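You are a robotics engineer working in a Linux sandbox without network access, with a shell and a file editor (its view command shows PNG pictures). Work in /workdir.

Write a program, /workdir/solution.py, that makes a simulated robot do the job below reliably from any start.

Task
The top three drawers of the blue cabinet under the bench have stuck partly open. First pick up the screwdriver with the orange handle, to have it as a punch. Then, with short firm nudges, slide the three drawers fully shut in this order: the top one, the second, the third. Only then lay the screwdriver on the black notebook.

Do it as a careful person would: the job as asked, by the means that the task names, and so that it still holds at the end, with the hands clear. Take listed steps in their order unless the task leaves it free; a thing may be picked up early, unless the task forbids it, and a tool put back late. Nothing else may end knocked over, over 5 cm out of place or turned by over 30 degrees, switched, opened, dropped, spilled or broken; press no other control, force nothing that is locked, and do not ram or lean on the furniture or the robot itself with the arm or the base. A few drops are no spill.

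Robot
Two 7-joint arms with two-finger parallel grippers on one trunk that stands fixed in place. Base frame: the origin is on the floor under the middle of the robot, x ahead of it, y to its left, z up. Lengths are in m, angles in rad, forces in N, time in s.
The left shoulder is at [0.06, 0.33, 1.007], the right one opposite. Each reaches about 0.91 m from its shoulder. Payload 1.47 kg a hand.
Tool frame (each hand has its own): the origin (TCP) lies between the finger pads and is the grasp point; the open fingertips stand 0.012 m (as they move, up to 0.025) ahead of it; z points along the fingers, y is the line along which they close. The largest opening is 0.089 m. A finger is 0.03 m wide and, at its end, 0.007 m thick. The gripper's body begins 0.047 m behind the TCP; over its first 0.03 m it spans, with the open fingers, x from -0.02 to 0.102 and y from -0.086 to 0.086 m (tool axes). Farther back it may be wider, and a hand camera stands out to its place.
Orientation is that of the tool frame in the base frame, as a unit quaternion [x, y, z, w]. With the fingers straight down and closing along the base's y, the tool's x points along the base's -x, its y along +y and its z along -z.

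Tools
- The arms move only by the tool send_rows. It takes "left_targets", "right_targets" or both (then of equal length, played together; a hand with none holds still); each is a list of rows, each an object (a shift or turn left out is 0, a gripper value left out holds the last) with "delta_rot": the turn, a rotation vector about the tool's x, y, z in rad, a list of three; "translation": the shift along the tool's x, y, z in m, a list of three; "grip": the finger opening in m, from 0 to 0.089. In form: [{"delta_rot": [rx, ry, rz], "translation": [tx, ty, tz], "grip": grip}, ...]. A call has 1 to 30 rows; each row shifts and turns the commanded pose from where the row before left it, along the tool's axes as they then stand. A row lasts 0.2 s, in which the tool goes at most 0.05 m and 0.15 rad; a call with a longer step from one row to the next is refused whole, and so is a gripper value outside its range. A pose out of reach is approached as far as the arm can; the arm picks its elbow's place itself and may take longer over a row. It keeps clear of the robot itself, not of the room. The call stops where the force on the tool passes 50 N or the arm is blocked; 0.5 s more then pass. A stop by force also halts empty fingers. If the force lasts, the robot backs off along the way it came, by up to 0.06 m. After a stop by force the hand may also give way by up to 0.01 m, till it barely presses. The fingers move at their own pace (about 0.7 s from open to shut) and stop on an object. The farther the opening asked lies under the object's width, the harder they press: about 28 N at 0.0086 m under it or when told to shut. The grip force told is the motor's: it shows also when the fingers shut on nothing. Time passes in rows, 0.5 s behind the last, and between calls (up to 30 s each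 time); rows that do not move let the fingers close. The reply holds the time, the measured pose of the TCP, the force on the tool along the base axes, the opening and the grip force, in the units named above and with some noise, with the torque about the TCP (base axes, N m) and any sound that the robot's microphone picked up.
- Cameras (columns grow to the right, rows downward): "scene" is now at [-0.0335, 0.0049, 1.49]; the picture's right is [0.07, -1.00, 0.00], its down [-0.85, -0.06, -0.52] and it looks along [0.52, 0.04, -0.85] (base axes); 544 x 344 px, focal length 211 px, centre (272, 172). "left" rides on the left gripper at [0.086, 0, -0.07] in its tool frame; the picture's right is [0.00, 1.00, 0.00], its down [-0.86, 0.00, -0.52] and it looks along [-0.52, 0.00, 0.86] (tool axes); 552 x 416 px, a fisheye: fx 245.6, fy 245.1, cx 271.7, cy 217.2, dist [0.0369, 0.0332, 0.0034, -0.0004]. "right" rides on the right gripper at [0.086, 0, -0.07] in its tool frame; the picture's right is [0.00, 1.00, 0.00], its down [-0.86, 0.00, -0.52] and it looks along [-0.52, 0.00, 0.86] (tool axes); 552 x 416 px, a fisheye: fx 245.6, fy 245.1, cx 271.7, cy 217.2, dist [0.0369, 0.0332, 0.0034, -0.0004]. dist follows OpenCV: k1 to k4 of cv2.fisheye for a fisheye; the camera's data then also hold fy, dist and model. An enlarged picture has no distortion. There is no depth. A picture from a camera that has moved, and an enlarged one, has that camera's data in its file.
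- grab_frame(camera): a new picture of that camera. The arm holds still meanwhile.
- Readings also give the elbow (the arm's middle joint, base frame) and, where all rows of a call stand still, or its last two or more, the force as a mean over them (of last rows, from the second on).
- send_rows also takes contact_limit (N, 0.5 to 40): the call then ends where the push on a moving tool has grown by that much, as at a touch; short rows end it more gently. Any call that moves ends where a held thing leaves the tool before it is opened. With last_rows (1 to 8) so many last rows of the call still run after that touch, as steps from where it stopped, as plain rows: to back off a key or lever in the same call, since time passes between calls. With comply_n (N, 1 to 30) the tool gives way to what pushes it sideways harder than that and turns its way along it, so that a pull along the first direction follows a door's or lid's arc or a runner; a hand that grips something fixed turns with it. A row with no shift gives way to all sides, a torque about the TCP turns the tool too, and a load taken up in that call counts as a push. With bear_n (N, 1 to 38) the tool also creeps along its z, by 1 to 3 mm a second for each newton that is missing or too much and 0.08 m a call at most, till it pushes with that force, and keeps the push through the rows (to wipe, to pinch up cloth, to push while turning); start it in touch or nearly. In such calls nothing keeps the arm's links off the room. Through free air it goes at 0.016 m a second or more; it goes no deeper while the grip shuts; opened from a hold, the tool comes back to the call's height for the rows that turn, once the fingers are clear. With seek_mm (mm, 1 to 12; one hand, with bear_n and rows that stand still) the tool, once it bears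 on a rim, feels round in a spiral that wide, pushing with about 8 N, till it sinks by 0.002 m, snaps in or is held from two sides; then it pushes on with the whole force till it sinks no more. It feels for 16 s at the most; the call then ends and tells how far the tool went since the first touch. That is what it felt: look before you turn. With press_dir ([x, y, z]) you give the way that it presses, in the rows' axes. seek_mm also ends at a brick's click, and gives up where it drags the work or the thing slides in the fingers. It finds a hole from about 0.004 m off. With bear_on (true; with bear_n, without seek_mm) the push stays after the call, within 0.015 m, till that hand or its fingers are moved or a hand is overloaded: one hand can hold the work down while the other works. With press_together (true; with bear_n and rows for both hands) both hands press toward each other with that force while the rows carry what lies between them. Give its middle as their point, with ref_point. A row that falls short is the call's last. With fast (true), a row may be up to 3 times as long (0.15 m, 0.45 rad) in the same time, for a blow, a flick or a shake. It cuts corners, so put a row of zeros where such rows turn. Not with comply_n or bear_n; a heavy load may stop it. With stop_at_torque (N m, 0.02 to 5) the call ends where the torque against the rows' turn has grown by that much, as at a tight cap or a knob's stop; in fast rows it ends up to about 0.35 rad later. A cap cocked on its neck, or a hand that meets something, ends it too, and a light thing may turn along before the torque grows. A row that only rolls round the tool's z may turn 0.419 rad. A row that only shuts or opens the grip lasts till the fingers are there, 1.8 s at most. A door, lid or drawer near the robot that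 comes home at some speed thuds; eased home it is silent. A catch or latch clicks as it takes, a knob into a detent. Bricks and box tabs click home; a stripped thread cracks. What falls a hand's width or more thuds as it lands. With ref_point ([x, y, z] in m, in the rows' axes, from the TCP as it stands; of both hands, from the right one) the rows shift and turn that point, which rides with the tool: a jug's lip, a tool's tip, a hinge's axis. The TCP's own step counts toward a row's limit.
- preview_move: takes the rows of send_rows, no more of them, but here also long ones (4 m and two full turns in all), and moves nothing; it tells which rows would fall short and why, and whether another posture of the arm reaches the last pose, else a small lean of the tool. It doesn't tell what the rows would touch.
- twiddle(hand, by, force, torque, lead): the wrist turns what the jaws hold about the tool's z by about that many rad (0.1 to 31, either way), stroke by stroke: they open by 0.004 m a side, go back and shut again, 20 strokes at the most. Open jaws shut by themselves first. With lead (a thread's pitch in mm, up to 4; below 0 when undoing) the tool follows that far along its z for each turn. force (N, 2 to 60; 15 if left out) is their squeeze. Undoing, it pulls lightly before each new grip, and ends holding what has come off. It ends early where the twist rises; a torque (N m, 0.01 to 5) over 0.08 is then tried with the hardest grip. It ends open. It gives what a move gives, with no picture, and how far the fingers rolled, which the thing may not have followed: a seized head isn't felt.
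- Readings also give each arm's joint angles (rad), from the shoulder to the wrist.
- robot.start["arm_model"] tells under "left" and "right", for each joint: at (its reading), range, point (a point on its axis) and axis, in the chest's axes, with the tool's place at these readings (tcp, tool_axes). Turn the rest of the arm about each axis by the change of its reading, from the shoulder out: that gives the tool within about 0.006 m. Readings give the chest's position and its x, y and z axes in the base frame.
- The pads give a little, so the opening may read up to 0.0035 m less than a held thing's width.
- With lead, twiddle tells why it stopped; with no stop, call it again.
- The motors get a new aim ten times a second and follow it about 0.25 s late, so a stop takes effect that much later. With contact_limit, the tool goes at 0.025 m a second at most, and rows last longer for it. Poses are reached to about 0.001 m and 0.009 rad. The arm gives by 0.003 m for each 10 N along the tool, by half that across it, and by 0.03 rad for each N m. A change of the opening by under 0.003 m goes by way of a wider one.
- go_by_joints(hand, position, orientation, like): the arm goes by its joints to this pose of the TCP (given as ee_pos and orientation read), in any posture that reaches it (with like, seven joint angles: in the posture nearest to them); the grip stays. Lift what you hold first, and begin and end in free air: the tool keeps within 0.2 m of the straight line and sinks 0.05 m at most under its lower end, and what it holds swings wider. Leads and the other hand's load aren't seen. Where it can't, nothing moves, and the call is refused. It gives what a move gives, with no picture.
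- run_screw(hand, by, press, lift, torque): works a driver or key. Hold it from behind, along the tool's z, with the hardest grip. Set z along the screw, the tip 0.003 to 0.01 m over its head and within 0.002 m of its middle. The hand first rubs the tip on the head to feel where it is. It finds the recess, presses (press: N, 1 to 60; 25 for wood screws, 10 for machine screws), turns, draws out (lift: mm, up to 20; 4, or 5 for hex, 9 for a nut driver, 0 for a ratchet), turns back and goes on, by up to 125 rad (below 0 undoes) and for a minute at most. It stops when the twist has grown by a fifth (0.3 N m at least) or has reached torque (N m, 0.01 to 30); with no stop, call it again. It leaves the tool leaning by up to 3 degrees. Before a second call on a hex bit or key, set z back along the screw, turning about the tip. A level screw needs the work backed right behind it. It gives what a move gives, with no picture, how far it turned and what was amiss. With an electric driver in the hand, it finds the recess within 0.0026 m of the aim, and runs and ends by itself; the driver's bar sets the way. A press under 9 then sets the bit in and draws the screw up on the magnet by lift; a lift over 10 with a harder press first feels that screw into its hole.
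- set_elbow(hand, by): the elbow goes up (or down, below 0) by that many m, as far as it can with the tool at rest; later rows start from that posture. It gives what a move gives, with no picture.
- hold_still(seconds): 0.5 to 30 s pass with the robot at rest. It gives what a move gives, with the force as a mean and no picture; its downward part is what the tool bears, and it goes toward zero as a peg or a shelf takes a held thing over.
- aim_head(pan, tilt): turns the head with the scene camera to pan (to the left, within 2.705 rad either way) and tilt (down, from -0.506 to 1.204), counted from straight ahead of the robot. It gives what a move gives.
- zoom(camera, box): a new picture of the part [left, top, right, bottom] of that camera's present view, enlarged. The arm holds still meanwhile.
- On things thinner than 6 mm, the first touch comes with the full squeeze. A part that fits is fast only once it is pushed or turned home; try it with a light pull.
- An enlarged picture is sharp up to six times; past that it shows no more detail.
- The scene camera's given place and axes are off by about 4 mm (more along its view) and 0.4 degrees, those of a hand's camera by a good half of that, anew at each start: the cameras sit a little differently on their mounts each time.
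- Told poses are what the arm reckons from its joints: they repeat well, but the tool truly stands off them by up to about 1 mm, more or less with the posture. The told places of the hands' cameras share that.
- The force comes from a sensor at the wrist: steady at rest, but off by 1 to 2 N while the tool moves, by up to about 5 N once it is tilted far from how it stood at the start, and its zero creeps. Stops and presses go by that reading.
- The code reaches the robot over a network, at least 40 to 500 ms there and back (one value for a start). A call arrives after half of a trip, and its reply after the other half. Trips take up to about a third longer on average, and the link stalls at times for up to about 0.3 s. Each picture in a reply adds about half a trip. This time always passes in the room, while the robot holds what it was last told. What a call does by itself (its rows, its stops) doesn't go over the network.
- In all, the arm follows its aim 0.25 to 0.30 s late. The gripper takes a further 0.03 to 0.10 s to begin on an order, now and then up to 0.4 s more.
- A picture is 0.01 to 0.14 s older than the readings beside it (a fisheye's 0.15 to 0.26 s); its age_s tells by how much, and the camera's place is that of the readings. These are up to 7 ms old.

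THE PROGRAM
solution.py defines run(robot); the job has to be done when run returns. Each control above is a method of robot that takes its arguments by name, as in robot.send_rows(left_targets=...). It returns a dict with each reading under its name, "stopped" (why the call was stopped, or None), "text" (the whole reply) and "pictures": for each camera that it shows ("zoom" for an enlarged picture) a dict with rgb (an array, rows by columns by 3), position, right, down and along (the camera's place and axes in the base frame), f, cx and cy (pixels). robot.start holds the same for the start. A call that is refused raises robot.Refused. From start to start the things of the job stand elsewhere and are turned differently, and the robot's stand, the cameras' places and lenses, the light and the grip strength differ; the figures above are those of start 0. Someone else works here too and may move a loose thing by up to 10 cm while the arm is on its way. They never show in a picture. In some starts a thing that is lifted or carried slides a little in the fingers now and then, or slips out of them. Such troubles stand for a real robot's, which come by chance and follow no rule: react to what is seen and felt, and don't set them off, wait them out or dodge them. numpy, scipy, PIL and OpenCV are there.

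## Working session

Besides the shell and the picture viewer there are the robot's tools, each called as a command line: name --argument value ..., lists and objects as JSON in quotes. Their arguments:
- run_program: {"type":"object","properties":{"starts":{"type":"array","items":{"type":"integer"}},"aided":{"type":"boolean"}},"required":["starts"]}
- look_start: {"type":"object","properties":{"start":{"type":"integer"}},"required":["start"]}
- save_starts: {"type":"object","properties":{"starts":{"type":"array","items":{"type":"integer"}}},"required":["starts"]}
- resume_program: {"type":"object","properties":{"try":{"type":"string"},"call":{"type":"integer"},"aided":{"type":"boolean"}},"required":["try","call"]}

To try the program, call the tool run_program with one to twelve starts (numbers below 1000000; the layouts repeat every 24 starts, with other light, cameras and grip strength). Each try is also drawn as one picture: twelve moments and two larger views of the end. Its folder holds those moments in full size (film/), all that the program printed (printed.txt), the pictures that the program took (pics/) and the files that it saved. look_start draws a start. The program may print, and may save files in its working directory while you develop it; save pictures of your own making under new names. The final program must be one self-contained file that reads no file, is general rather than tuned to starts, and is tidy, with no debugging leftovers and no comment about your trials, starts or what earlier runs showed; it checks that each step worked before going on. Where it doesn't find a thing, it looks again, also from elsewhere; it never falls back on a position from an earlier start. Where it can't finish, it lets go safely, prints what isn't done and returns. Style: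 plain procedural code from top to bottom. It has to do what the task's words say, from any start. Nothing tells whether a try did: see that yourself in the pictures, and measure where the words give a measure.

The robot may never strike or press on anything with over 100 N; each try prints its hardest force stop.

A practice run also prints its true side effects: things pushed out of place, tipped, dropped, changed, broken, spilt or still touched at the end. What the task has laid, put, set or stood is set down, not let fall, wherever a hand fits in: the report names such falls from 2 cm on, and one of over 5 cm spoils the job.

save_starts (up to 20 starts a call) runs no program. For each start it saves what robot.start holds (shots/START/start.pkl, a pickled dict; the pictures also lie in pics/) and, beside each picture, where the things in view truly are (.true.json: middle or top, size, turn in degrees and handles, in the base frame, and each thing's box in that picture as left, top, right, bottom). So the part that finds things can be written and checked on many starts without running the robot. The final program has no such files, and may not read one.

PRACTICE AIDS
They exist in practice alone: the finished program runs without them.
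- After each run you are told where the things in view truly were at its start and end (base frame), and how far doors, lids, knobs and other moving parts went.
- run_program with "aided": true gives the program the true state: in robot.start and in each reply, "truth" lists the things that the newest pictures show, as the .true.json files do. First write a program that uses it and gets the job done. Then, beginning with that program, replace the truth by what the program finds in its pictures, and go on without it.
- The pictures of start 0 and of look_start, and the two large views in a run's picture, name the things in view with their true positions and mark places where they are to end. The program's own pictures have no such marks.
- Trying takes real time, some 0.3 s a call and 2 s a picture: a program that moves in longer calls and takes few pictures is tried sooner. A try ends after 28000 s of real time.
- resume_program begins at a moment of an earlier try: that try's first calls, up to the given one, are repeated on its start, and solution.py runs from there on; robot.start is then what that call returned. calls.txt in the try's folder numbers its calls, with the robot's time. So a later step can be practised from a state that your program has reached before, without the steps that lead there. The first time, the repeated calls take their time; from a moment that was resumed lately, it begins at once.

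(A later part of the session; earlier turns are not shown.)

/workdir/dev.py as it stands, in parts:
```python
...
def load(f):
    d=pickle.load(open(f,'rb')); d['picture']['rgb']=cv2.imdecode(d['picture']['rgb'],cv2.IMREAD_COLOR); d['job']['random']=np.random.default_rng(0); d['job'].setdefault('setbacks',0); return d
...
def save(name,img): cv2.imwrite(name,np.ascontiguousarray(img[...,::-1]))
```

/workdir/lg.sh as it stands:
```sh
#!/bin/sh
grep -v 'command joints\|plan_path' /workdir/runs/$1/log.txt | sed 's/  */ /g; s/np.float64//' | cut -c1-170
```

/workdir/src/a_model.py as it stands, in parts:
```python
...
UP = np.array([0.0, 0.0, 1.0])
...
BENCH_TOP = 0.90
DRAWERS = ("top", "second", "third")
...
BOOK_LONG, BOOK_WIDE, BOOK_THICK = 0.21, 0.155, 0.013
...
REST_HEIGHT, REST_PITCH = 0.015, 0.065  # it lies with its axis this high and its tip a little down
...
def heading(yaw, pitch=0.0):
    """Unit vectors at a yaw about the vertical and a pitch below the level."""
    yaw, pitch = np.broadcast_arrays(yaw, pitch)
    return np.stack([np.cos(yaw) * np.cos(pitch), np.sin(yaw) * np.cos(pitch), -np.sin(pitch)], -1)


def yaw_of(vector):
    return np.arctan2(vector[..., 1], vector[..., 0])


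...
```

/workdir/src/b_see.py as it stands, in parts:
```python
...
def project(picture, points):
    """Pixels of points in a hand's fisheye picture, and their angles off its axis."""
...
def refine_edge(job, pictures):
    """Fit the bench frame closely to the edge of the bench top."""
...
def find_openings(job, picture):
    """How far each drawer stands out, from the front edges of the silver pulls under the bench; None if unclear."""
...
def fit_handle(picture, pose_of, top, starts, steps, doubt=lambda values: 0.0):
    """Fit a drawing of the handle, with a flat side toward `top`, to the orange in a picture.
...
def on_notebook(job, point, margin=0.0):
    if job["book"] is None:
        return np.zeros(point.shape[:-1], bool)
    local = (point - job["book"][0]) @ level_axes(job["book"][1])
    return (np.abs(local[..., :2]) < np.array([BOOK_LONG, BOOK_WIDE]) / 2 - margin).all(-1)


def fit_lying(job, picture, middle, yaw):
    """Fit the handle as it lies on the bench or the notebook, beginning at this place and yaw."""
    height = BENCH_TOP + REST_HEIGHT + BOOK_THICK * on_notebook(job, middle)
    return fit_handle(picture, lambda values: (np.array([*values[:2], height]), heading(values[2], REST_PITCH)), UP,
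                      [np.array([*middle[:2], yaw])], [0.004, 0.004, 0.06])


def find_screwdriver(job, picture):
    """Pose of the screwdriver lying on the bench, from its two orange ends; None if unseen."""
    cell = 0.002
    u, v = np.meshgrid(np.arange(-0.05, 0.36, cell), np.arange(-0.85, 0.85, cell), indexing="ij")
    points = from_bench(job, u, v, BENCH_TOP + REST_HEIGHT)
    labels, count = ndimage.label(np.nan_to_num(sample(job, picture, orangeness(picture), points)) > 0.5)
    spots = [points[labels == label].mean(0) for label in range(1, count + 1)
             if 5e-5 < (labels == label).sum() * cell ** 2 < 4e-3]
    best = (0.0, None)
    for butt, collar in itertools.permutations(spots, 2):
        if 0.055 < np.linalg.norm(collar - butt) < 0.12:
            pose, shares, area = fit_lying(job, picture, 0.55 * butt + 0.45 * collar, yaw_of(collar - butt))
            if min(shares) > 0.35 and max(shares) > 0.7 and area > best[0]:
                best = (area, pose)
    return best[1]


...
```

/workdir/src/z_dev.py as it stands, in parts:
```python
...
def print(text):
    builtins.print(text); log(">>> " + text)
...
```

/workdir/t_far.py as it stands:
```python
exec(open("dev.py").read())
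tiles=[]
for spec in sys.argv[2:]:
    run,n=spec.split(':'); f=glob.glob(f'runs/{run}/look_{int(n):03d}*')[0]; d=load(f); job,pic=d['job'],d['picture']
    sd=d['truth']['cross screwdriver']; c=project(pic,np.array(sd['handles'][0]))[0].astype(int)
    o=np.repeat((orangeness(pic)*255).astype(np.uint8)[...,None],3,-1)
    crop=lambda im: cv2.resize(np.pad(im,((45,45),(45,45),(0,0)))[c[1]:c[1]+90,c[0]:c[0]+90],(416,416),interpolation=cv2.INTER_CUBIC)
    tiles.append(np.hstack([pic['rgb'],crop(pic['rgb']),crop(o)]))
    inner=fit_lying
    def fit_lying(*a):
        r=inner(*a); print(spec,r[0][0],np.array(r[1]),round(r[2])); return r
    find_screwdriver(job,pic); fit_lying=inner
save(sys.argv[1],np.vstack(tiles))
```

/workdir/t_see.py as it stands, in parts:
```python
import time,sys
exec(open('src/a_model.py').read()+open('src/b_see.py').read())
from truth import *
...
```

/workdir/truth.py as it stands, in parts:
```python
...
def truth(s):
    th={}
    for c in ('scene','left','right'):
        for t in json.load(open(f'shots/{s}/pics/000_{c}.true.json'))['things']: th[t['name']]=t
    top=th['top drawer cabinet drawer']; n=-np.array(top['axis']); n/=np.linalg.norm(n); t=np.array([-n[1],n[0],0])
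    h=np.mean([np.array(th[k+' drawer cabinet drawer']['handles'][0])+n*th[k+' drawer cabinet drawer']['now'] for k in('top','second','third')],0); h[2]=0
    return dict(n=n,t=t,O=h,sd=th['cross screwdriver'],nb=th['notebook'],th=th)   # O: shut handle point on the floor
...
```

View /workdir/m.png

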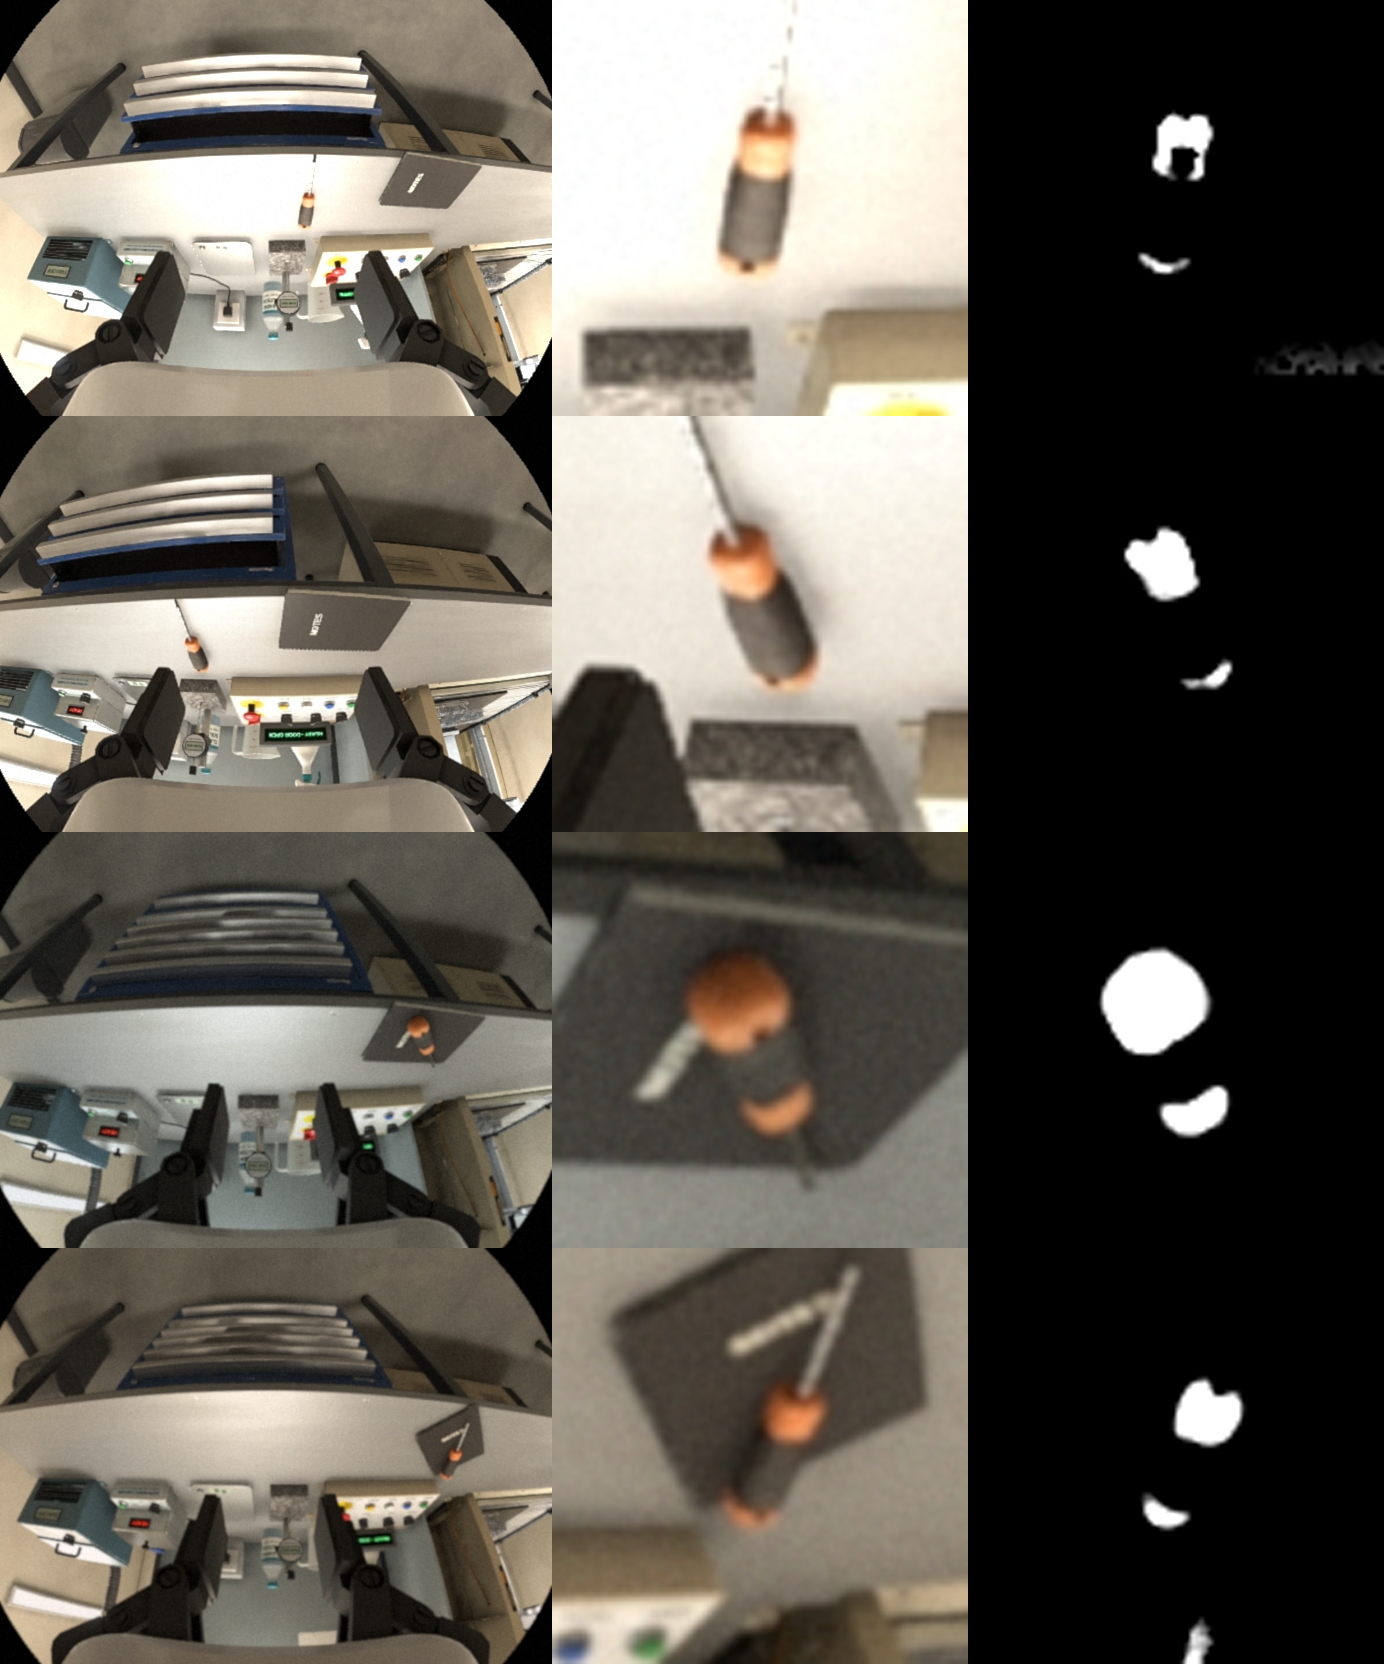

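```bash
cd /workdir && python3 - <<'EOF'
b=open('src/b_see.py').read()
old=b[b.index('def fit_lying'):b.index('def find_screwdriver')]
new='''def fit_lying(job, picture, middle, yaw):
    """Fit the handle as it lies on the bench or the notebook, beginning near this place and yaw."""
    height = BENCH_TOP + REST_HEIGHT + BOOK_THICK * on_notebook(job, middle)
    starts = [np.array([*(middle + along * heading(yaw))[:2], yaw + turn])
              for along in np.linspace(-0.012, 0.012, 7) for turn in (-0.06, 0.0, 0.06)]
    return fit_handle(picture, lambda values: (np.array([*values[:2], height]), heading(values[2], REST_PITCH)), UP,
                      starts, [0.004, 0.004, 0.06])


'''
b=b.replace(old,new).replace("if min(shares) > 0.35 and max(shares) > 0.7 and area > best[0]:","if min(shares) > 0.2 and max(shares) > 0.6 and area > best[0]:")
open('src/b_see.py','w').write(b)
EOF
time python3 t_lying.py src '016*,017*,018*,019*,020*,028*,029*'; python3 t_far.py m.png 029_start54:1 029_start54:2 029_start30:28 029_start38:28; cat t_see.py | head -30
```

```text
far 170 median abs [3.3 1.7 1. ] p95 [8.6 6.7 3.6]
near 116 median abs [1.1 1.2 0.4] p95 [4.1 4.4 1.7]
low 53 median abs [1.  1.2 0.5] p95 [3.6 4.2 3.7]
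low shares [84.5 89.4 93.6 97.8]
019/12/002_overview far [ -8.5   1.5 178.5] None
019/12/003_overview far [ -8.8   1.6 178.3] None
019/12/004_overview far None (True, [[0.637, -0.291, 0.915]])
019/12/005_overview far None (True, [[0.637, -0.291, 0.915]])
019/12/007_overview far [ -8.5   1.4 179.1] None
019/8/006_overview far None (True, [[0.152, -0.083, 0.181]])
019/8/007_overview far None (True, [[0.157, -0.083, 0.18]])
019/8/008_overview far None (True, [[0.16, -0.077, 0.18]])
019/8/009_overview far None (True, [[0.16, -0.077, 0.18]])
019/8/010_overview far None (True, [[0.16, -0.077, 0.18]])
019/8/011_overview far None (True, [[0.161, -0.077, 0.18]])
019/8/012_overview far None (True, [[0.162, -0.077, 0.18]])
020/21/010_reach_handle near [6.9 9.1 4.3] None
020/21/011_reach_handle low [6.6 5.9 4.4] [np.float64(0.6439588688946015), np.float64(0.9348186337691033)]
020/21/012_rise_and_look near [8.6 7.1 3.5] None
028/31/003_reach_handle near [ 8.6 -0.4 -2.7] None
029/38/028_overview far [ -10.3   -4.1 -179.5] None
029_start54:1 [ 0.816 -0.07   0.915] [0.544 0.256] 73
029_start54:1 [ 0.827 -0.068  0.915] [0.234 0.626] 78
029_start54:2 [ 0.816 -0.061  0.915] [0.674 0.281] 130
029_start54:2 [ 0.828 -0.065  0.915] [0.278 0.807] 141
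029_start30:28 [0.713 0.176 0.928] [1.    0.974] 394
029_start30:28 [0.72  0.19  0.928] [0.081 1.   ] 249
029_start38:28 [0.74  0.397 0.928] [0.933 0.351] 131
029_start38:28 [0.751 0.404 0.928] [0.779 0.94 ] 128
import time,sys
exec(open('src/a_model.py').read()+open('src/b_see.py').read())
from truth import *
np.set_printoptions(precision=3,suppress=True,linewidth=170)
def mkjob(d): return dict(reading=d,arms={h:build_arm(d,h) for h in HANDS},holder=None,hold=None,book=None,openings=np.array([.08,.1,.12]))
if __name__=='__main__':
  for s in (range(24) if len(sys.argv)<2 else map(int,sys.argv[1:])):
    d=start(s);T=truth(s);job=mkjob(d);pics=[d['pictures'][h] for h in HANDS]
    t0=time.time();ok=find_bench(job,pics);t1=time.time()
    e=job['origin']-T['O']; out=f"{s:2d} {ok} du {e@T['n']:.4f} dv {e@T['t']:.3f} dyaw {np.degrees(job['yaw']-yaw_of(T['n'])):.2f}"
    for p in pics:
        o=find_openings(job,p); out+=f" |{to_bench(job,p['position'])[0]:.2f} {None if o is None else ((o-[.08,.1,.12])*1000).round()}"
        if o is not None: ok=centre_cabinet(job,p,o[0]); out+=f" {'' if ok else 'X'}{(job['origin']-T['O'])@T['t']*1000:.0f}"
        b=find_notebook(job,p); out+=' nb '+('-' if b is None else f"{((b[0]-T['nb']['centre'])[:2]*1000).round()} {(np.degrees(b[1])-T['nb']['yaw'])%180-90:.0f}")
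        c=find_screwdriver(job,p); out+=' sd '+('-' if c is None else f"{((c[0]-T['sd']['handles'][0])[:2]*1000).round()} {np.degrees(wrap(yaw_of(c[1])-np.radians(T['sd']['yaw']))):.0f}")
    print(out,f'{t1-t0:.1f} {time.time()-t1:.1f}')
real	0m55.467s
user	1m43.118s
sys	0m3.303s
```

```bash
cd /workdir && ./lg.sh 029_start51 | grep -v 'travel\|find_notebook' | sed -n 1,70p; ./lg.sh 028_start34 | grep 'command\|plan_nudges\|find_open'
```

```text
[ 5.5 #1] find_screwdriver [0.188 0.035 0.915] -126 err [-2.704 -0.382 0. ] -2.0 (0.2s)
[ 5.5 #1] find_openings [0.062 0.081 0.102] eye [-0.258 0.05 1.25 ] origin [ 0.611 -0.052 0. ] yaw -0.67 (0.0s)
[ 5.5 #1] centre_cabinet True origin [ 0.611 -0.058 0. ] (0.0s)
[ 5.5 #1] choose_grasp ('right', -1, (-0.4236921905584123)) (2.8s)
[ 5.5 #1] plan_pick 1.38 gap 0.06 variant [0. 0. 0.] (0.0s)
[ 16.7 #2] find_screwdriver [0.189 0.042 0.915] -124 err [-1.967 0.364 0. ] 0.1 (0.3s)
[ 21.2 #2] command right [0.184 0.035 0.93 ] F [0.2, -0.6, -0.1] gap 0.0601 (0.0s)
[ 21.2 #3] fit_lying [0.189 0.043 0.915] -124 err [-1.646 1.642 0. ] 0.2 shares [0.928 0.83 ] (0.1s)
[ 23.5 #4] find_hold mid [-0.988 0. 19.169] pitch -24.7 true mid [ 0.75 -0.086 17.256] pitch -24.2 y 0.03 0.08 0.1 0.12 (0.2s)
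[ 26.0 #5] find_hold mid [ 0.639 0. 17.073] pitch -24.5 true mid [ 0.843 -0.206 16.479] pitch -24.0 y 0.03 0.08 0.1 0.12 (0.2s)
[ 26.0 #5] plan_nudges 0 cost 2.22 axis [ 0.954 0.156 -0.256] fingers [-0.262 -0.963 0.059] hinge load -0.15 (0.3s)
[ 39.3 #6] find_hold mid [ 0.704 0. 18.951] pitch -27.2 true mid [ 0.08 0.357 18.582] pitch -24.8 y 0.00 0.08 0.1 0.12 (0.2s)
[ 42.1 #7] find_hold mid [ 1.459 0. 17.782] pitch -26.3 true mid [ 0.927 0.038 17.764] pitch -24.6 y 0.02 0.0633 0.1 0.12 (0.2s)
[ 44.9 #8] find_hold mid [ 0.621 0. 18.405] pitch -28.0 true mid [ 0.096 0.089 18.452] pitch -25.7 y 0.02 0.0464 0.1 0.12 (0.2s)
[ 52.7 #8] command right [-0.106 -0.197 0.774] F [0.3, -0.6, -1.0] gap 0.032 heard: click (0.0s)
[ 53.8 #8] plan_nudges 1 cost 2.59 axis [0.988 0.147 0.054] fingers [-0.325 -0.885 -0.334] hinge load -0.16 (0.4s)
[ 56.9 #9] find_hold mid [ 0.92 0. 19.609] pitch -23.5 true mid [ 0.311 0.268 19.405] pitch -22.1 y -0.01 0.0 0.1 0.12 (0.2s)
[ 59.7 #10] find_hold mid [ 1.131 0. 19.613] pitch -23.5 true mid [ 0.316 0.271 18.5 ] pitch -21.1 y -0.01 0.0 0.0764 0.12 (0.2s)
[ 62.5 #11] find_hold mid [ 1.825 0. 19.204] pitch -24.1 true mid [ 0.697 0.74 19.166] pitch -22.8 y -0.01 0.0 0.0517 0.12 (0.2s)
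[ 70.2 #11] command right [-0.111 -0.115 0.662] F [-0.7, -0.2, -0.9] gap 0.032 heard: click (0.0s)
[ 71.4 #11] plan_nudges 2 cost 1.64 axis [0.988 0.147 0.054] fingers [-0.261 -0.906 -0.333] hinge load -0.16 (0.4s)
[ 76.0 #12] find_hold mid [ 1.457 0. 21.679] pitch -21.0 true mid [ 1.536 0.472 20.426] pitch -18.8 y -0.00 0.0 0.0011 0.12 (0.2s)
[ 78.8 #13] find_hold mid [ 2.212 0. 20.871] pitch -20.4 true mid [ 1.642 0.21 19.847] pitch -18.6 y 0.01 0.0 0.0011 0.0979 (0.2s)
[ 81.6 #14] find_hold mid [ 2.103 0. 21.157] pitch -21.0 true mid [ 1.249 0.814 19.811] pitch -17.9 y -0.01 0.0 0.0011 0.0742 (0.2s)
[ 84.4 #15] find_hold mid [ 2.418 0. 21.108] pitch -20.3 true mid [ 1.722 0.183 20.437] pitch -18.5 y -0.01 0.0 0.0011 0.0498 0.0 (0.2s)
[ 92.2 #15] command right [-0.111 -0.174 0.595] F [0.5, -0.4, -1.1] gap 0.032 heard: click (0.0s)
[ 100.9 #16] find_openings [-0.004 -0.006 0.018] eye [-0.264 0.047 1.25 ] origin [ 0.624 -0.058 0. ] yaw -1.40 (0.0s)
[ 110.7 #17] find_hold mid [ 4.621 0. 23.29 ] pitch -14.5 true mid [ 4.345 1.151 22.512] pitch -14.2 y -0.01 0.0 0.0011 0.0 (0.2s)
[ 116.1 #17] command right [ 0.05 -0.013 0.936] F [0.1, -0.4, 0.3] gap 0.032 stopped in row 14 (0.0s)
[ 118.8 #18] find_screwdriver [ 0.052 -0. 0.915] -93 err [-1.922 0.191 0. ] 0.1 (0.2s)
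[ 118.8 #18] choose_grasp ('left', 1, (0.5536921905584122)) (1.0s)
[ 126.2 #18] plan_pick 1.07 gap 0.06 variant [0. 0. 0.] (0.0s)
[ 134.9 #19] find_screwdriver [ 0.055 -0.003 0.915] -93 err [ 1.017 -2.12 0. ] 0.2 (0.2s)
[ 139.8 #19] command left [0.055 0.008 0.942] F [-0.1, -0.1, -0.5] gap 0.0601 stopped in row 3 ( (0.0s)
[ 139.8 #20] fit_lying [ 0.059 -0.001 0.915] -94 err [-30.239 56.167 0. ] -3.0 shares [0. 0.] (0.1s)
[ 141.6 #21] find_screwdriver [ 0.092 -0.056 0.915] -90 err [0.876 0.19 0. ] 0.6 (0.2s)
>>> Trying again: the fingers did not come down round the handle.
[ 141.6 #21] choose_grasp ('right', -1, (-0.6331317007977317)) (1.1s)
[ 150.6 #21] plan_pick 1.08 gap 0.06 variant [0. 0. 0.] (0.0s)
[ 161.8 #22] find_screwdriver [ 0.088 -0.055 0.915] -91 err [-2.974 1.496 0. ] -0.0 (0.2s)
[ 166.3 #22] command right [ 0.088 -0.068 0.929] F [-0.2, 0.0, 0.4] gap 0.0603 (0.0s)
[ 166.3 #23] fit_lying [ 0.089 -0.056 0.915] -91 err [-2.365 0.281 0. ] -0.0 shares [0.965 0.911] (0.1s)
[ 168.8 #24] find_hold mid [-1.456 0. 20.938] pitch -36.4 true mid [-0.64 0.171 19.078] pitch -36.4 y 0.04 0.0 0.0011 0.0 (0.2s)
[ 171.0 #25] find_hold mid [-0.261 0. 19.518] pitch -36.0 true mid [-1.219 -0.02 18.982] pitch -37.3 y 0.05 0.0 0.0011 0.0 (0.2s)
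>>> Trying again: the screwdriver slipped out of the fingers.
[ 180.5 #26] find_screwdriver [ 0.128 -0.022 0.915] -113 err [-3.371 -1.339 0. ] 0.5 (0.2s)
[ 180.5 #26] choose_grasp ('right', -1, (-0.6331317007977317)) (0.9s)
[ 180.5 #26] plan_pick 0.71 gap 0.06 variant [0. 0. 0.] (0.0s)
[ 189.0 #27] find_screwdriver [ 0.129 -0.02 0.915] -113 err [-2.6 0.158 0. ] 1.3 (0.2s)
[ 193.3 #27] command right [ 0.123 -0.031 0.93 ] F [0.0, -1.2, -0.3] gap 0.0603 (0.0s)
[ 193.3 #28] fit_lying [ 0.129 -0.02 0.915] -113 err [-2.331 0.226 0. ] 1.5 shares [0.963 0.963] (0.1s)
[ 195.4 #29] find_hold mid [-0.2 0. 21.185] pitch -35.6 true mid [ 1.2 0.185 19.609] pitch -36.5 y 0.01 0.0 0.0011 0.0 (0.2s)
[ 197.5 #30] find_hold mid [ 1.286 -0. 19.588] pitch -36.1 true mid [ 1.463 -0.004 19.178] pitch -36.5 y 0.02 0.0 0.0011 0.0 (0.2s)
[ 201.0 #32] find_hold mid [ 0.964 -0. 19.55 ] pitch -35.1 true mid [ 0.817 -0.981 19.364] pitch -35.9 y 0.01 0.0 0.0011 0.0 (0.2s)
[ 208.0 #32] command right [0.111 0.25 0.942] F [0.4, -0.5, 0.1] gap 0.0341 stopped in row 15 (0.0s)
[ 210.9 #33] find_screwdriver [0.117 0.262 0.928] -131 err [-1.977 2.174 0. ] 1.7 (0.2s)
[ 217.5 #34] find_screwdriver [0.118 0.257 0.928] -132 err [-2.146 -2.791 0. ] 1.4 (0.2s)
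>>> Done: the three drawers are shut and the screwdriver lies on the notebook.
[ 14.3 #1] find_openings [0.078 0.098 0.119] eye [-0.245 0.053 1.25 ] origin [ 0.472 -0.206 0. ] yaw -0.15 (0.0s)
[ 34.0 #2] command right [ 0.145 -0.168 0.929] F [-0.1, 0.3, -0.1] gap 0.0599 (0.0s)
[ 38.5 #5] plan_nudges 0 cost 0.95 axis [ 0.966 -0.089 -0.243] fingers [ 0.295 0.874 -0.386] hinge load -0.00 (0.2s)
[ 69.3 #8] command right [-0.126 -0.242 0.78 ] F [-1.2, 0.3, -1.1] gap 0.034 heard: click (0.0s)
[ 70.4 #8] plan_nudges 1 cost 2.13 axis [1. 0. 0.] fingers [0.305 0.89 0.339] hinge load -0.00 (0.2s)
[ 97.5 #12] command right [-0.131 -0.255 0.656] F [-3.4, 0.2, -0.9] gap 0.0337 heard: click (0.0s)
[ 98.6 #12] plan_nudges 2 cost 0.51 axis [0.966 0. 0.259] fingers [0.305 0.948 0.092] hinge load -0.00 (0.2s)
[ 123.8 #17] command right [-0.124 -0.129 0.549] F [-2.4, -0.3, -1.0] gap 0.0331 heard: click (0.0s)
[ 137.1 #18] find_openings [ 0.002 0.002 -0.002] eye [-0.25 0.052 1.25 ] origin [ 0.472 -0.164 0. ] yaw 0.01 (0.0s)
[ 151.6 #20] command right [0.114 0.292 0.943] F [-0.2, 0.1, 0.2] gap 0.0331 stopped in row 14 (0.0s)
```

```bash
cd /workdir && for r in runs/028* runs/029*; do echo $r $(grep 'command' $r/log.txt | grep -v joints | awk '/heard: click/{c=1} {print}' | grep -E '\[-0\.[0-9]+ +-?0\.[0-9]+ +0\.[5-8]' | sed -E 's/.*F \[([^]]*)\].*gap [0-9.]+ *(stopped in row [0-9]+)?.*(click|$).*/(\1|\2\3)/; s/stopped in row /r/' | tr -d ' ' | tr '\n' ' '); done | cut -c1-260
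```

```text
runs/028_start24 (-0.3,-0.1,-1.0|click) (-0.6,-0.6,-0.8|r10) (-0.6,-0.5,-1.2|r11click) (0.1,0.0,-1.2|click) (-0.7,-0.5,-0.8|r10)
runs/028_start25 (0.8,1.2,0.6|click) (0.0,1.1,0.5|r12) (-0.4,1.0,0.1|r11click) (0.7,1.3,0.5|click) (0.4,1.0,0.9|r11)
runs/028_start26 (0.1,-0.1,-1.5|click) (-0.8,-0.3,-1.7|r11) (-0.9,0.1,-1.7|r9click) (-0.2,0.0,-1.4|click) (-0.9,-0.3,-1.3|r11)
runs/028_start27 (0.6,-0.8,1.0|click) (0.0,-0.5,1.0|r11) (0.8,-0.6,0.7|click) (-0.2,-0.6,0.9|r10) (1.1,-0.7,0.6|click) (-0.4,-1.0,0.3|r11)
runs/028_start28 (-3.6,-0.4,0.0|click) (-1.7,0.1,-0.6|r11click) (-2.8,-0.1,0.0|click)
runs/028_start29 (0.5,0.0,-1.4|click) (-0.3,0.0,-1.2|r10) (-0.4,-0.2,-0.9|r9click) (0.1,-0.6,-0.9|click) (-0.6,-0.5,-0.8|r9)
runs/028_start30
runs/028_start31 (0.1,-1.0,-0.9|click) (-1.1,-0.2,-1.2|r11) (-0.9,-0.6,-0.3|r11click) (-0.4,-0.8,-1.0|r11click)
runs/028_start32 (0.2,0.3,-0.6|click) (-0.8,0.6,-0.7|r12) (-1.1,0.2,-0.5|r11click) (-0.8,0.3,-0.3|r12click)
runs/028_start33 (1.1,1.0,-0.7|click) (1.0,0.7,-0.9|r7) (0.6,0.2,-1.1|click) (-0.2,0.4,-1.1|r7) (-0.7,-0.5,-0.4|click) (-1.5,-0.1,-0.2|r7)
runs/028_start34 (-1.2,0.3,-1.1|click) (-3.4,0.2,-0.9|click) (-2.4,-0.3,-1.0|click)
runs/028_start36 (1.1,0.8,-0.8|click) (0.1,1.1,-1.2|r11) (-1.2,1.5,-1.1|r11click) (-0.5,-1.3,-1.4|click) (-1.0,-1.3,-0.7|r10)
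runs/029_start30 (1.8,-2.3,1.1|click) (1.1,-2.5,1.0|r10) (1.5,-2.3,0.9|click) (1.6,-2.4,0.7|r9) (1.1,-2.3,0.3|click) (0.1,-2.2,0.1|r11)
runs/029_start35 (0.1,0.6,-0.4|click) (-0.3,1.1,-0.6|r8) (-1.2,-0.6,-0.1|r12click) (-0.2,0.0,0.0|click) (-0.9,-0.2,0.1|r9)
runs/029_start37 (-0.2,-0.2,-0.8|r15click) (-0.3,0.0,-1.2|r14click) (-0.3,-0.2,-0.7|r15click)
runs/029_start38 (0.0,-0.3,-1.4|click) (-0.7,-0.3,-1.4|r5) (-0.2,-0.7,-1.3|click) (-1.0,-0.3,-1.5|r5) (-0.4,-0.6,-1.5|click) (-0.2,0.0,-1.2|r6)
runs/029_start39 (-0.7,0.2,-0.9|r12click) (-0.5,0.1,-0.9|r12click) (-0.4,0.0,-1.1|r13click)
runs/029_start40 (3.2,-0.6,0.3|click) (1.7,-0.6,0.5|r10) (2.6,-0.4,0.4|click) (0.1,-0.2,0.2|r8) (0.3,-0.7,-4.0|) (-0.4,0.3,-3.3|) (1.7,-0.3,-2.5|) (3.2,-0.7,-3.1|) (0.4,0.7,-3.4|) (0.6,0.2,-0.7|click) (-0.4,0.0,-1.2|r8)
runs/029_start42 (0.4,-0.4,-0.8|click) (-0.4,-0.3,-0.9|r8) (0.3,-0.2,-0.7|click) (-0.4,-0.2,-1.1|r8) (0.6,-0.3,-0.9|click) (-0.6,-0.4,-1.3|r7)
runs/029_start43 (0.1,-0.2,-0.8|click) (-1.1,0.7,-1.4|r8) (0.0,-0.7,-0.7|click) (-0.7,0.1,-0.1|r8) (-0.2,-0.7,-1.3|click) (-0.7,-0.3,-1.1|r9)
runs/029_start46 (0.2,-0.8,0.3|click) (-0.2,-1.2,0.9|r9) (-0.3,-1.5,0.7|r9click) (0.6,-1.0,0.0|click) (-0.2,-1.6,0.4|r9)
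runs/029_start47 (2.4,0.8,-0.5|click) (0.8,1.0,-0.5|r3) (2.1,0.8,-0.3|click) (0.5,1.0,-0.5|r5) (2.4,0.9,-0.5|click) (0.8,0.8,-0.2|r3)
runs/029_start51 (0.3,-0.6,-1.0|click) (-0.7,-0.2,-0.9|click) (0.5,-0.4,-1.1|click)
runs/029_start54 (2.4,-0.9,-1.8|click) (1.6,-1.5,-2.1|r12) (1.5,-0.5,-1.7|r12click) (2.2,-0.7,-1.7|click) (1.2,-0.4,-1.8|r12)
```

```bash
cd /workdir && cat truth.py; cat > t_edge.py <<'EOF'
exec(open("dev.py").read())
from truth import truth
for run in sorted(sum((glob.glob(f'runs/{p}') for p in sys.argv[1].split(',')),[])):
    s=int(run.split('start')[1]); T=truth(s%24); out=''
    for f in sorted(glob.glob(run+'/look*overview*'))[:4]:
        d=load(f); job,pic=d['job'],d['picture']
        err=lambda:f"{(job['origin']-T['O'])@T['n']*1000:5.1f} {np.degrees(job['yaw']-yaw_of(T['n'])):5.2f}"
        if not out: out=err()+' ||'
        ok=refine_edge(job,[pic]); o=find_openings(job,pic); t=np.array([d['truth'].get(k+' drawer cabinet drawer',{'now':np.nan})['now'] for k in DRAWERS])
        out+=f" {err()}{'' if ok else 'X'} {None if o is None else ((o-t)*1000).round()} |"
    print(run[5:],out)
EOF
python3 t_edge.py '028*,029*'; python3 - <<'EOF'
exec(open("/workdir/dev.py").read())
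import os; os.chdir('/workdir')
from truth import truth
tiles=[]
for f in ['runs/029_start51/look_001_overview.pkl','runs/029_start51/look_016_overview.pkl']:
    d=load(f); job,pic=d['job'],d['picture']; T=truth(3); img=cv2.resize(pic['rgb'],None,fx=2,fy=2,interpolation=cv2.INTER_CUBIC)
    for v in np.linspace(-0.6,0.6,25):
        cv2.circle(img,tuple(int(x) for x in (project(pic,T['O']*[1,1,0]+v*T['t']+0.9*UP)[0]+0.5)*2),2,(0,255,0),-1)
    tiles.append(img)
save('m.png',np.hstack(tiles))
EOF
```

```text
import json,pickle,numpy as np
def truth(s):
    th={}
    for c in ('scene','left','right'):
        for t in json.load(open(f'shots/{s}/pics/000_{c}.true.json'))['things']: th[t['name']]=t
    top=th['top drawer cabinet drawer']; n=-np.array(top['axis']); n/=np.linalg.norm(n); t=np.array([-n[1],n[0],0])
    h=np.mean([np.array(th[k+' drawer cabinet drawer']['handles'][0])+n*th[k+' drawer cabinet drawer']['now'] for k in('top','second','third')],0); h[2]=0
    return dict(n=n,t=t,O=h,sd=th['cross screwdriver'],nb=th['notebook'],th=th)   # O: shut handle point on the floor
def start(s): return pickle.load(open(f'shots/{s}/start.pkl','rb'))
028_start24 -29.0 -0.50 || -27.5 -0.06 [-1. -2.  1.] | -27.2  0.22 [2. 6. 2.] | -27.1  0.34 [2. 2. 2.] |
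028_start25 -24.5  0.42 || -26.6  0.10 [-3. -3. -2.] | -24.3  0.46 [ 0. -0. -1.] | -23.4  0.46 [ 1.  1. -3.] |
028_start26 -22.2 -0.00 || -19.5 -0.14 [-3. -3. -4.] | -19.0 -0.11 [-0. -4. -3.] | -19.3 -0.12 [ 1. -2. -0.] |
028_start27 -22.0  0.42 || -25.8 -0.23 [-2. -2. -2.] | -26.6 -0.29 [-1.  3. -2.] | -28.4 -0.19 [ 0.  3. -1.] |
028_start28 -25.9 -0.46 || -28.1 -0.47 [-1. -2. -1.] | -29.3 -0.46 [ 1.  0. -1.] | -28.1 -0.32 [ 1. -0. -0.] |
028_start29 -22.3 -0.18 || -24.9  0.08 [-2. -2. -2.] | -24.7  0.34 [ 0.  2. -2.] | -25.5  0.05 [ 1.  1. -0.] |
028_start30 -27.6  1.96 || -24.2 -0.26 [-2. -3. -2.] |
028_start31 -24.3 -0.17 || -28.7  0.06 [0. 1. 2.] | -27.7 -0.01 [2. 1. 1.] | -29.2  0.48 [3. 2. 2.] |
028_start32 -23.8 -0.24 || -26.6 -0.21 [-1. -1. -1.] | -19.7  0.26 [ 1.  1. -1.] | -19.9  0.30 [ 1. -2. -1.] |
028_start33 -24.7  0.33 || -23.5  0.03 [-1. -1. -1.] | -23.4 -0.05 [ 2. -2. -1.] | -23.2 -0.01 [ 2. -0. -1.] |
028_start34 -26.9 -0.54 || -31.1 -0.15 [-2. -2. -1.] | -30.7  0.01 [ 2.  1. -2.] | -30.8 -0.09 [2. 1. 1.] |
028_start36 -27.5 -0.38 || -28.7 -0.17 [-1. -1. -1.] | -30.3 -0.18 [ 3. -0.  0.] | -30.1 -0.04 [3. 3. 4.] |
029_start30 -27.6  1.96 || -23.2 -0.15 [-3. -3. -4.] | -20.8  0.34 [4. 3. 6.] | -19.5  0.53 [16.  3.  6.] | -19.6  0.33 [12. 10.  6.] |
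029_start35 -24.9 -0.19 || -23.8 -0.44 [-3. -3. -4.] | -24.9 -0.24 [-0. -1. -1.] | -24.6 -0.23 [10.  1. -5.] | -25.0 -0.02 [ 0. -1. -1.] |
029_start37 -24.7 -0.40 || -27.8  0.40 [-1. -2. -2.] | -20.4  0.12 [ 2.  0. -0.] | -20.7 -0.47 [0. 0. 0.] |
029_start38 -21.8  0.13 || -21.4 -0.20 [-2. -2. -2.] | -25.0  0.67 [3. 2. 1.] | -24.0  0.28 [2. 0. 0.] | -22.5  0.25 [ 2.  3. -2.] |
029_start39 -23.6  0.16 || -26.6  0.24 [-1. -2.  0.] | -28.5  0.11 [1. 8. 4.] | -28.7 -0.15 [11.  9.  1.] |
029_start40 -26.9 -0.08 || -27.7 -0.20 [-1. -1. -2.] | -28.1 -0.20 [ 1. 11. -1.] | -28.6 -0.17 [ 0. -0. -1.] | -28.4 -0.20 [ 1.  1. -2.] |
029_start42 -23.0 -0.28 || -24.7  0.07 [-2. -2. -2.] | -21.2  0.21 [ 2.  1. -1.] | -19.3  0.40 [2. 1. 1.] | -21.5  0.20 [ 3.  0. -0.] |
029_start43 -23.0  0.12 || -25.3  0.11 [ 0. -1.  0.] | -25.9  0.26 [-1. -2.  0.] | -24.4 -0.04 [ 1. -3.  8.] | -25.1  0.41 [ 0. -3. -2.] |
029_start46 -22.9 -0.14 || -25.3  0.36 [-1. -1. -0.] | -23.6  0.58 [ 3. -1. -0.] | -26.6  0.27 [ 2. -1.  0.] |
029_start47 -20.6  0.05 || -18.7  0.24 [-1. -2. -2.] | -22.7  0.53 [11. -1.  1.] | -21.2  0.23 [ 1.  1. -1.] |
029_start51 -48.5 -0.37 || -41.9 -0.67 [-18. -19. -18.] | -28.7 -1.40 [-4. -7. 18.] | -26.3 -0.09 [ 2. -0. -0.] | -27.4 -0.04 [ 3.  1. -1.] |
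029_start54 -52.8 -0.49 || -44.9 -0.34 [-20. -20. -20.] | -27.8  0.89 [-4. -3. -2.] | -30.2  0.31 [-2. -3. -2.] | -28.2  0.15 [11.  2.  0.] |
```

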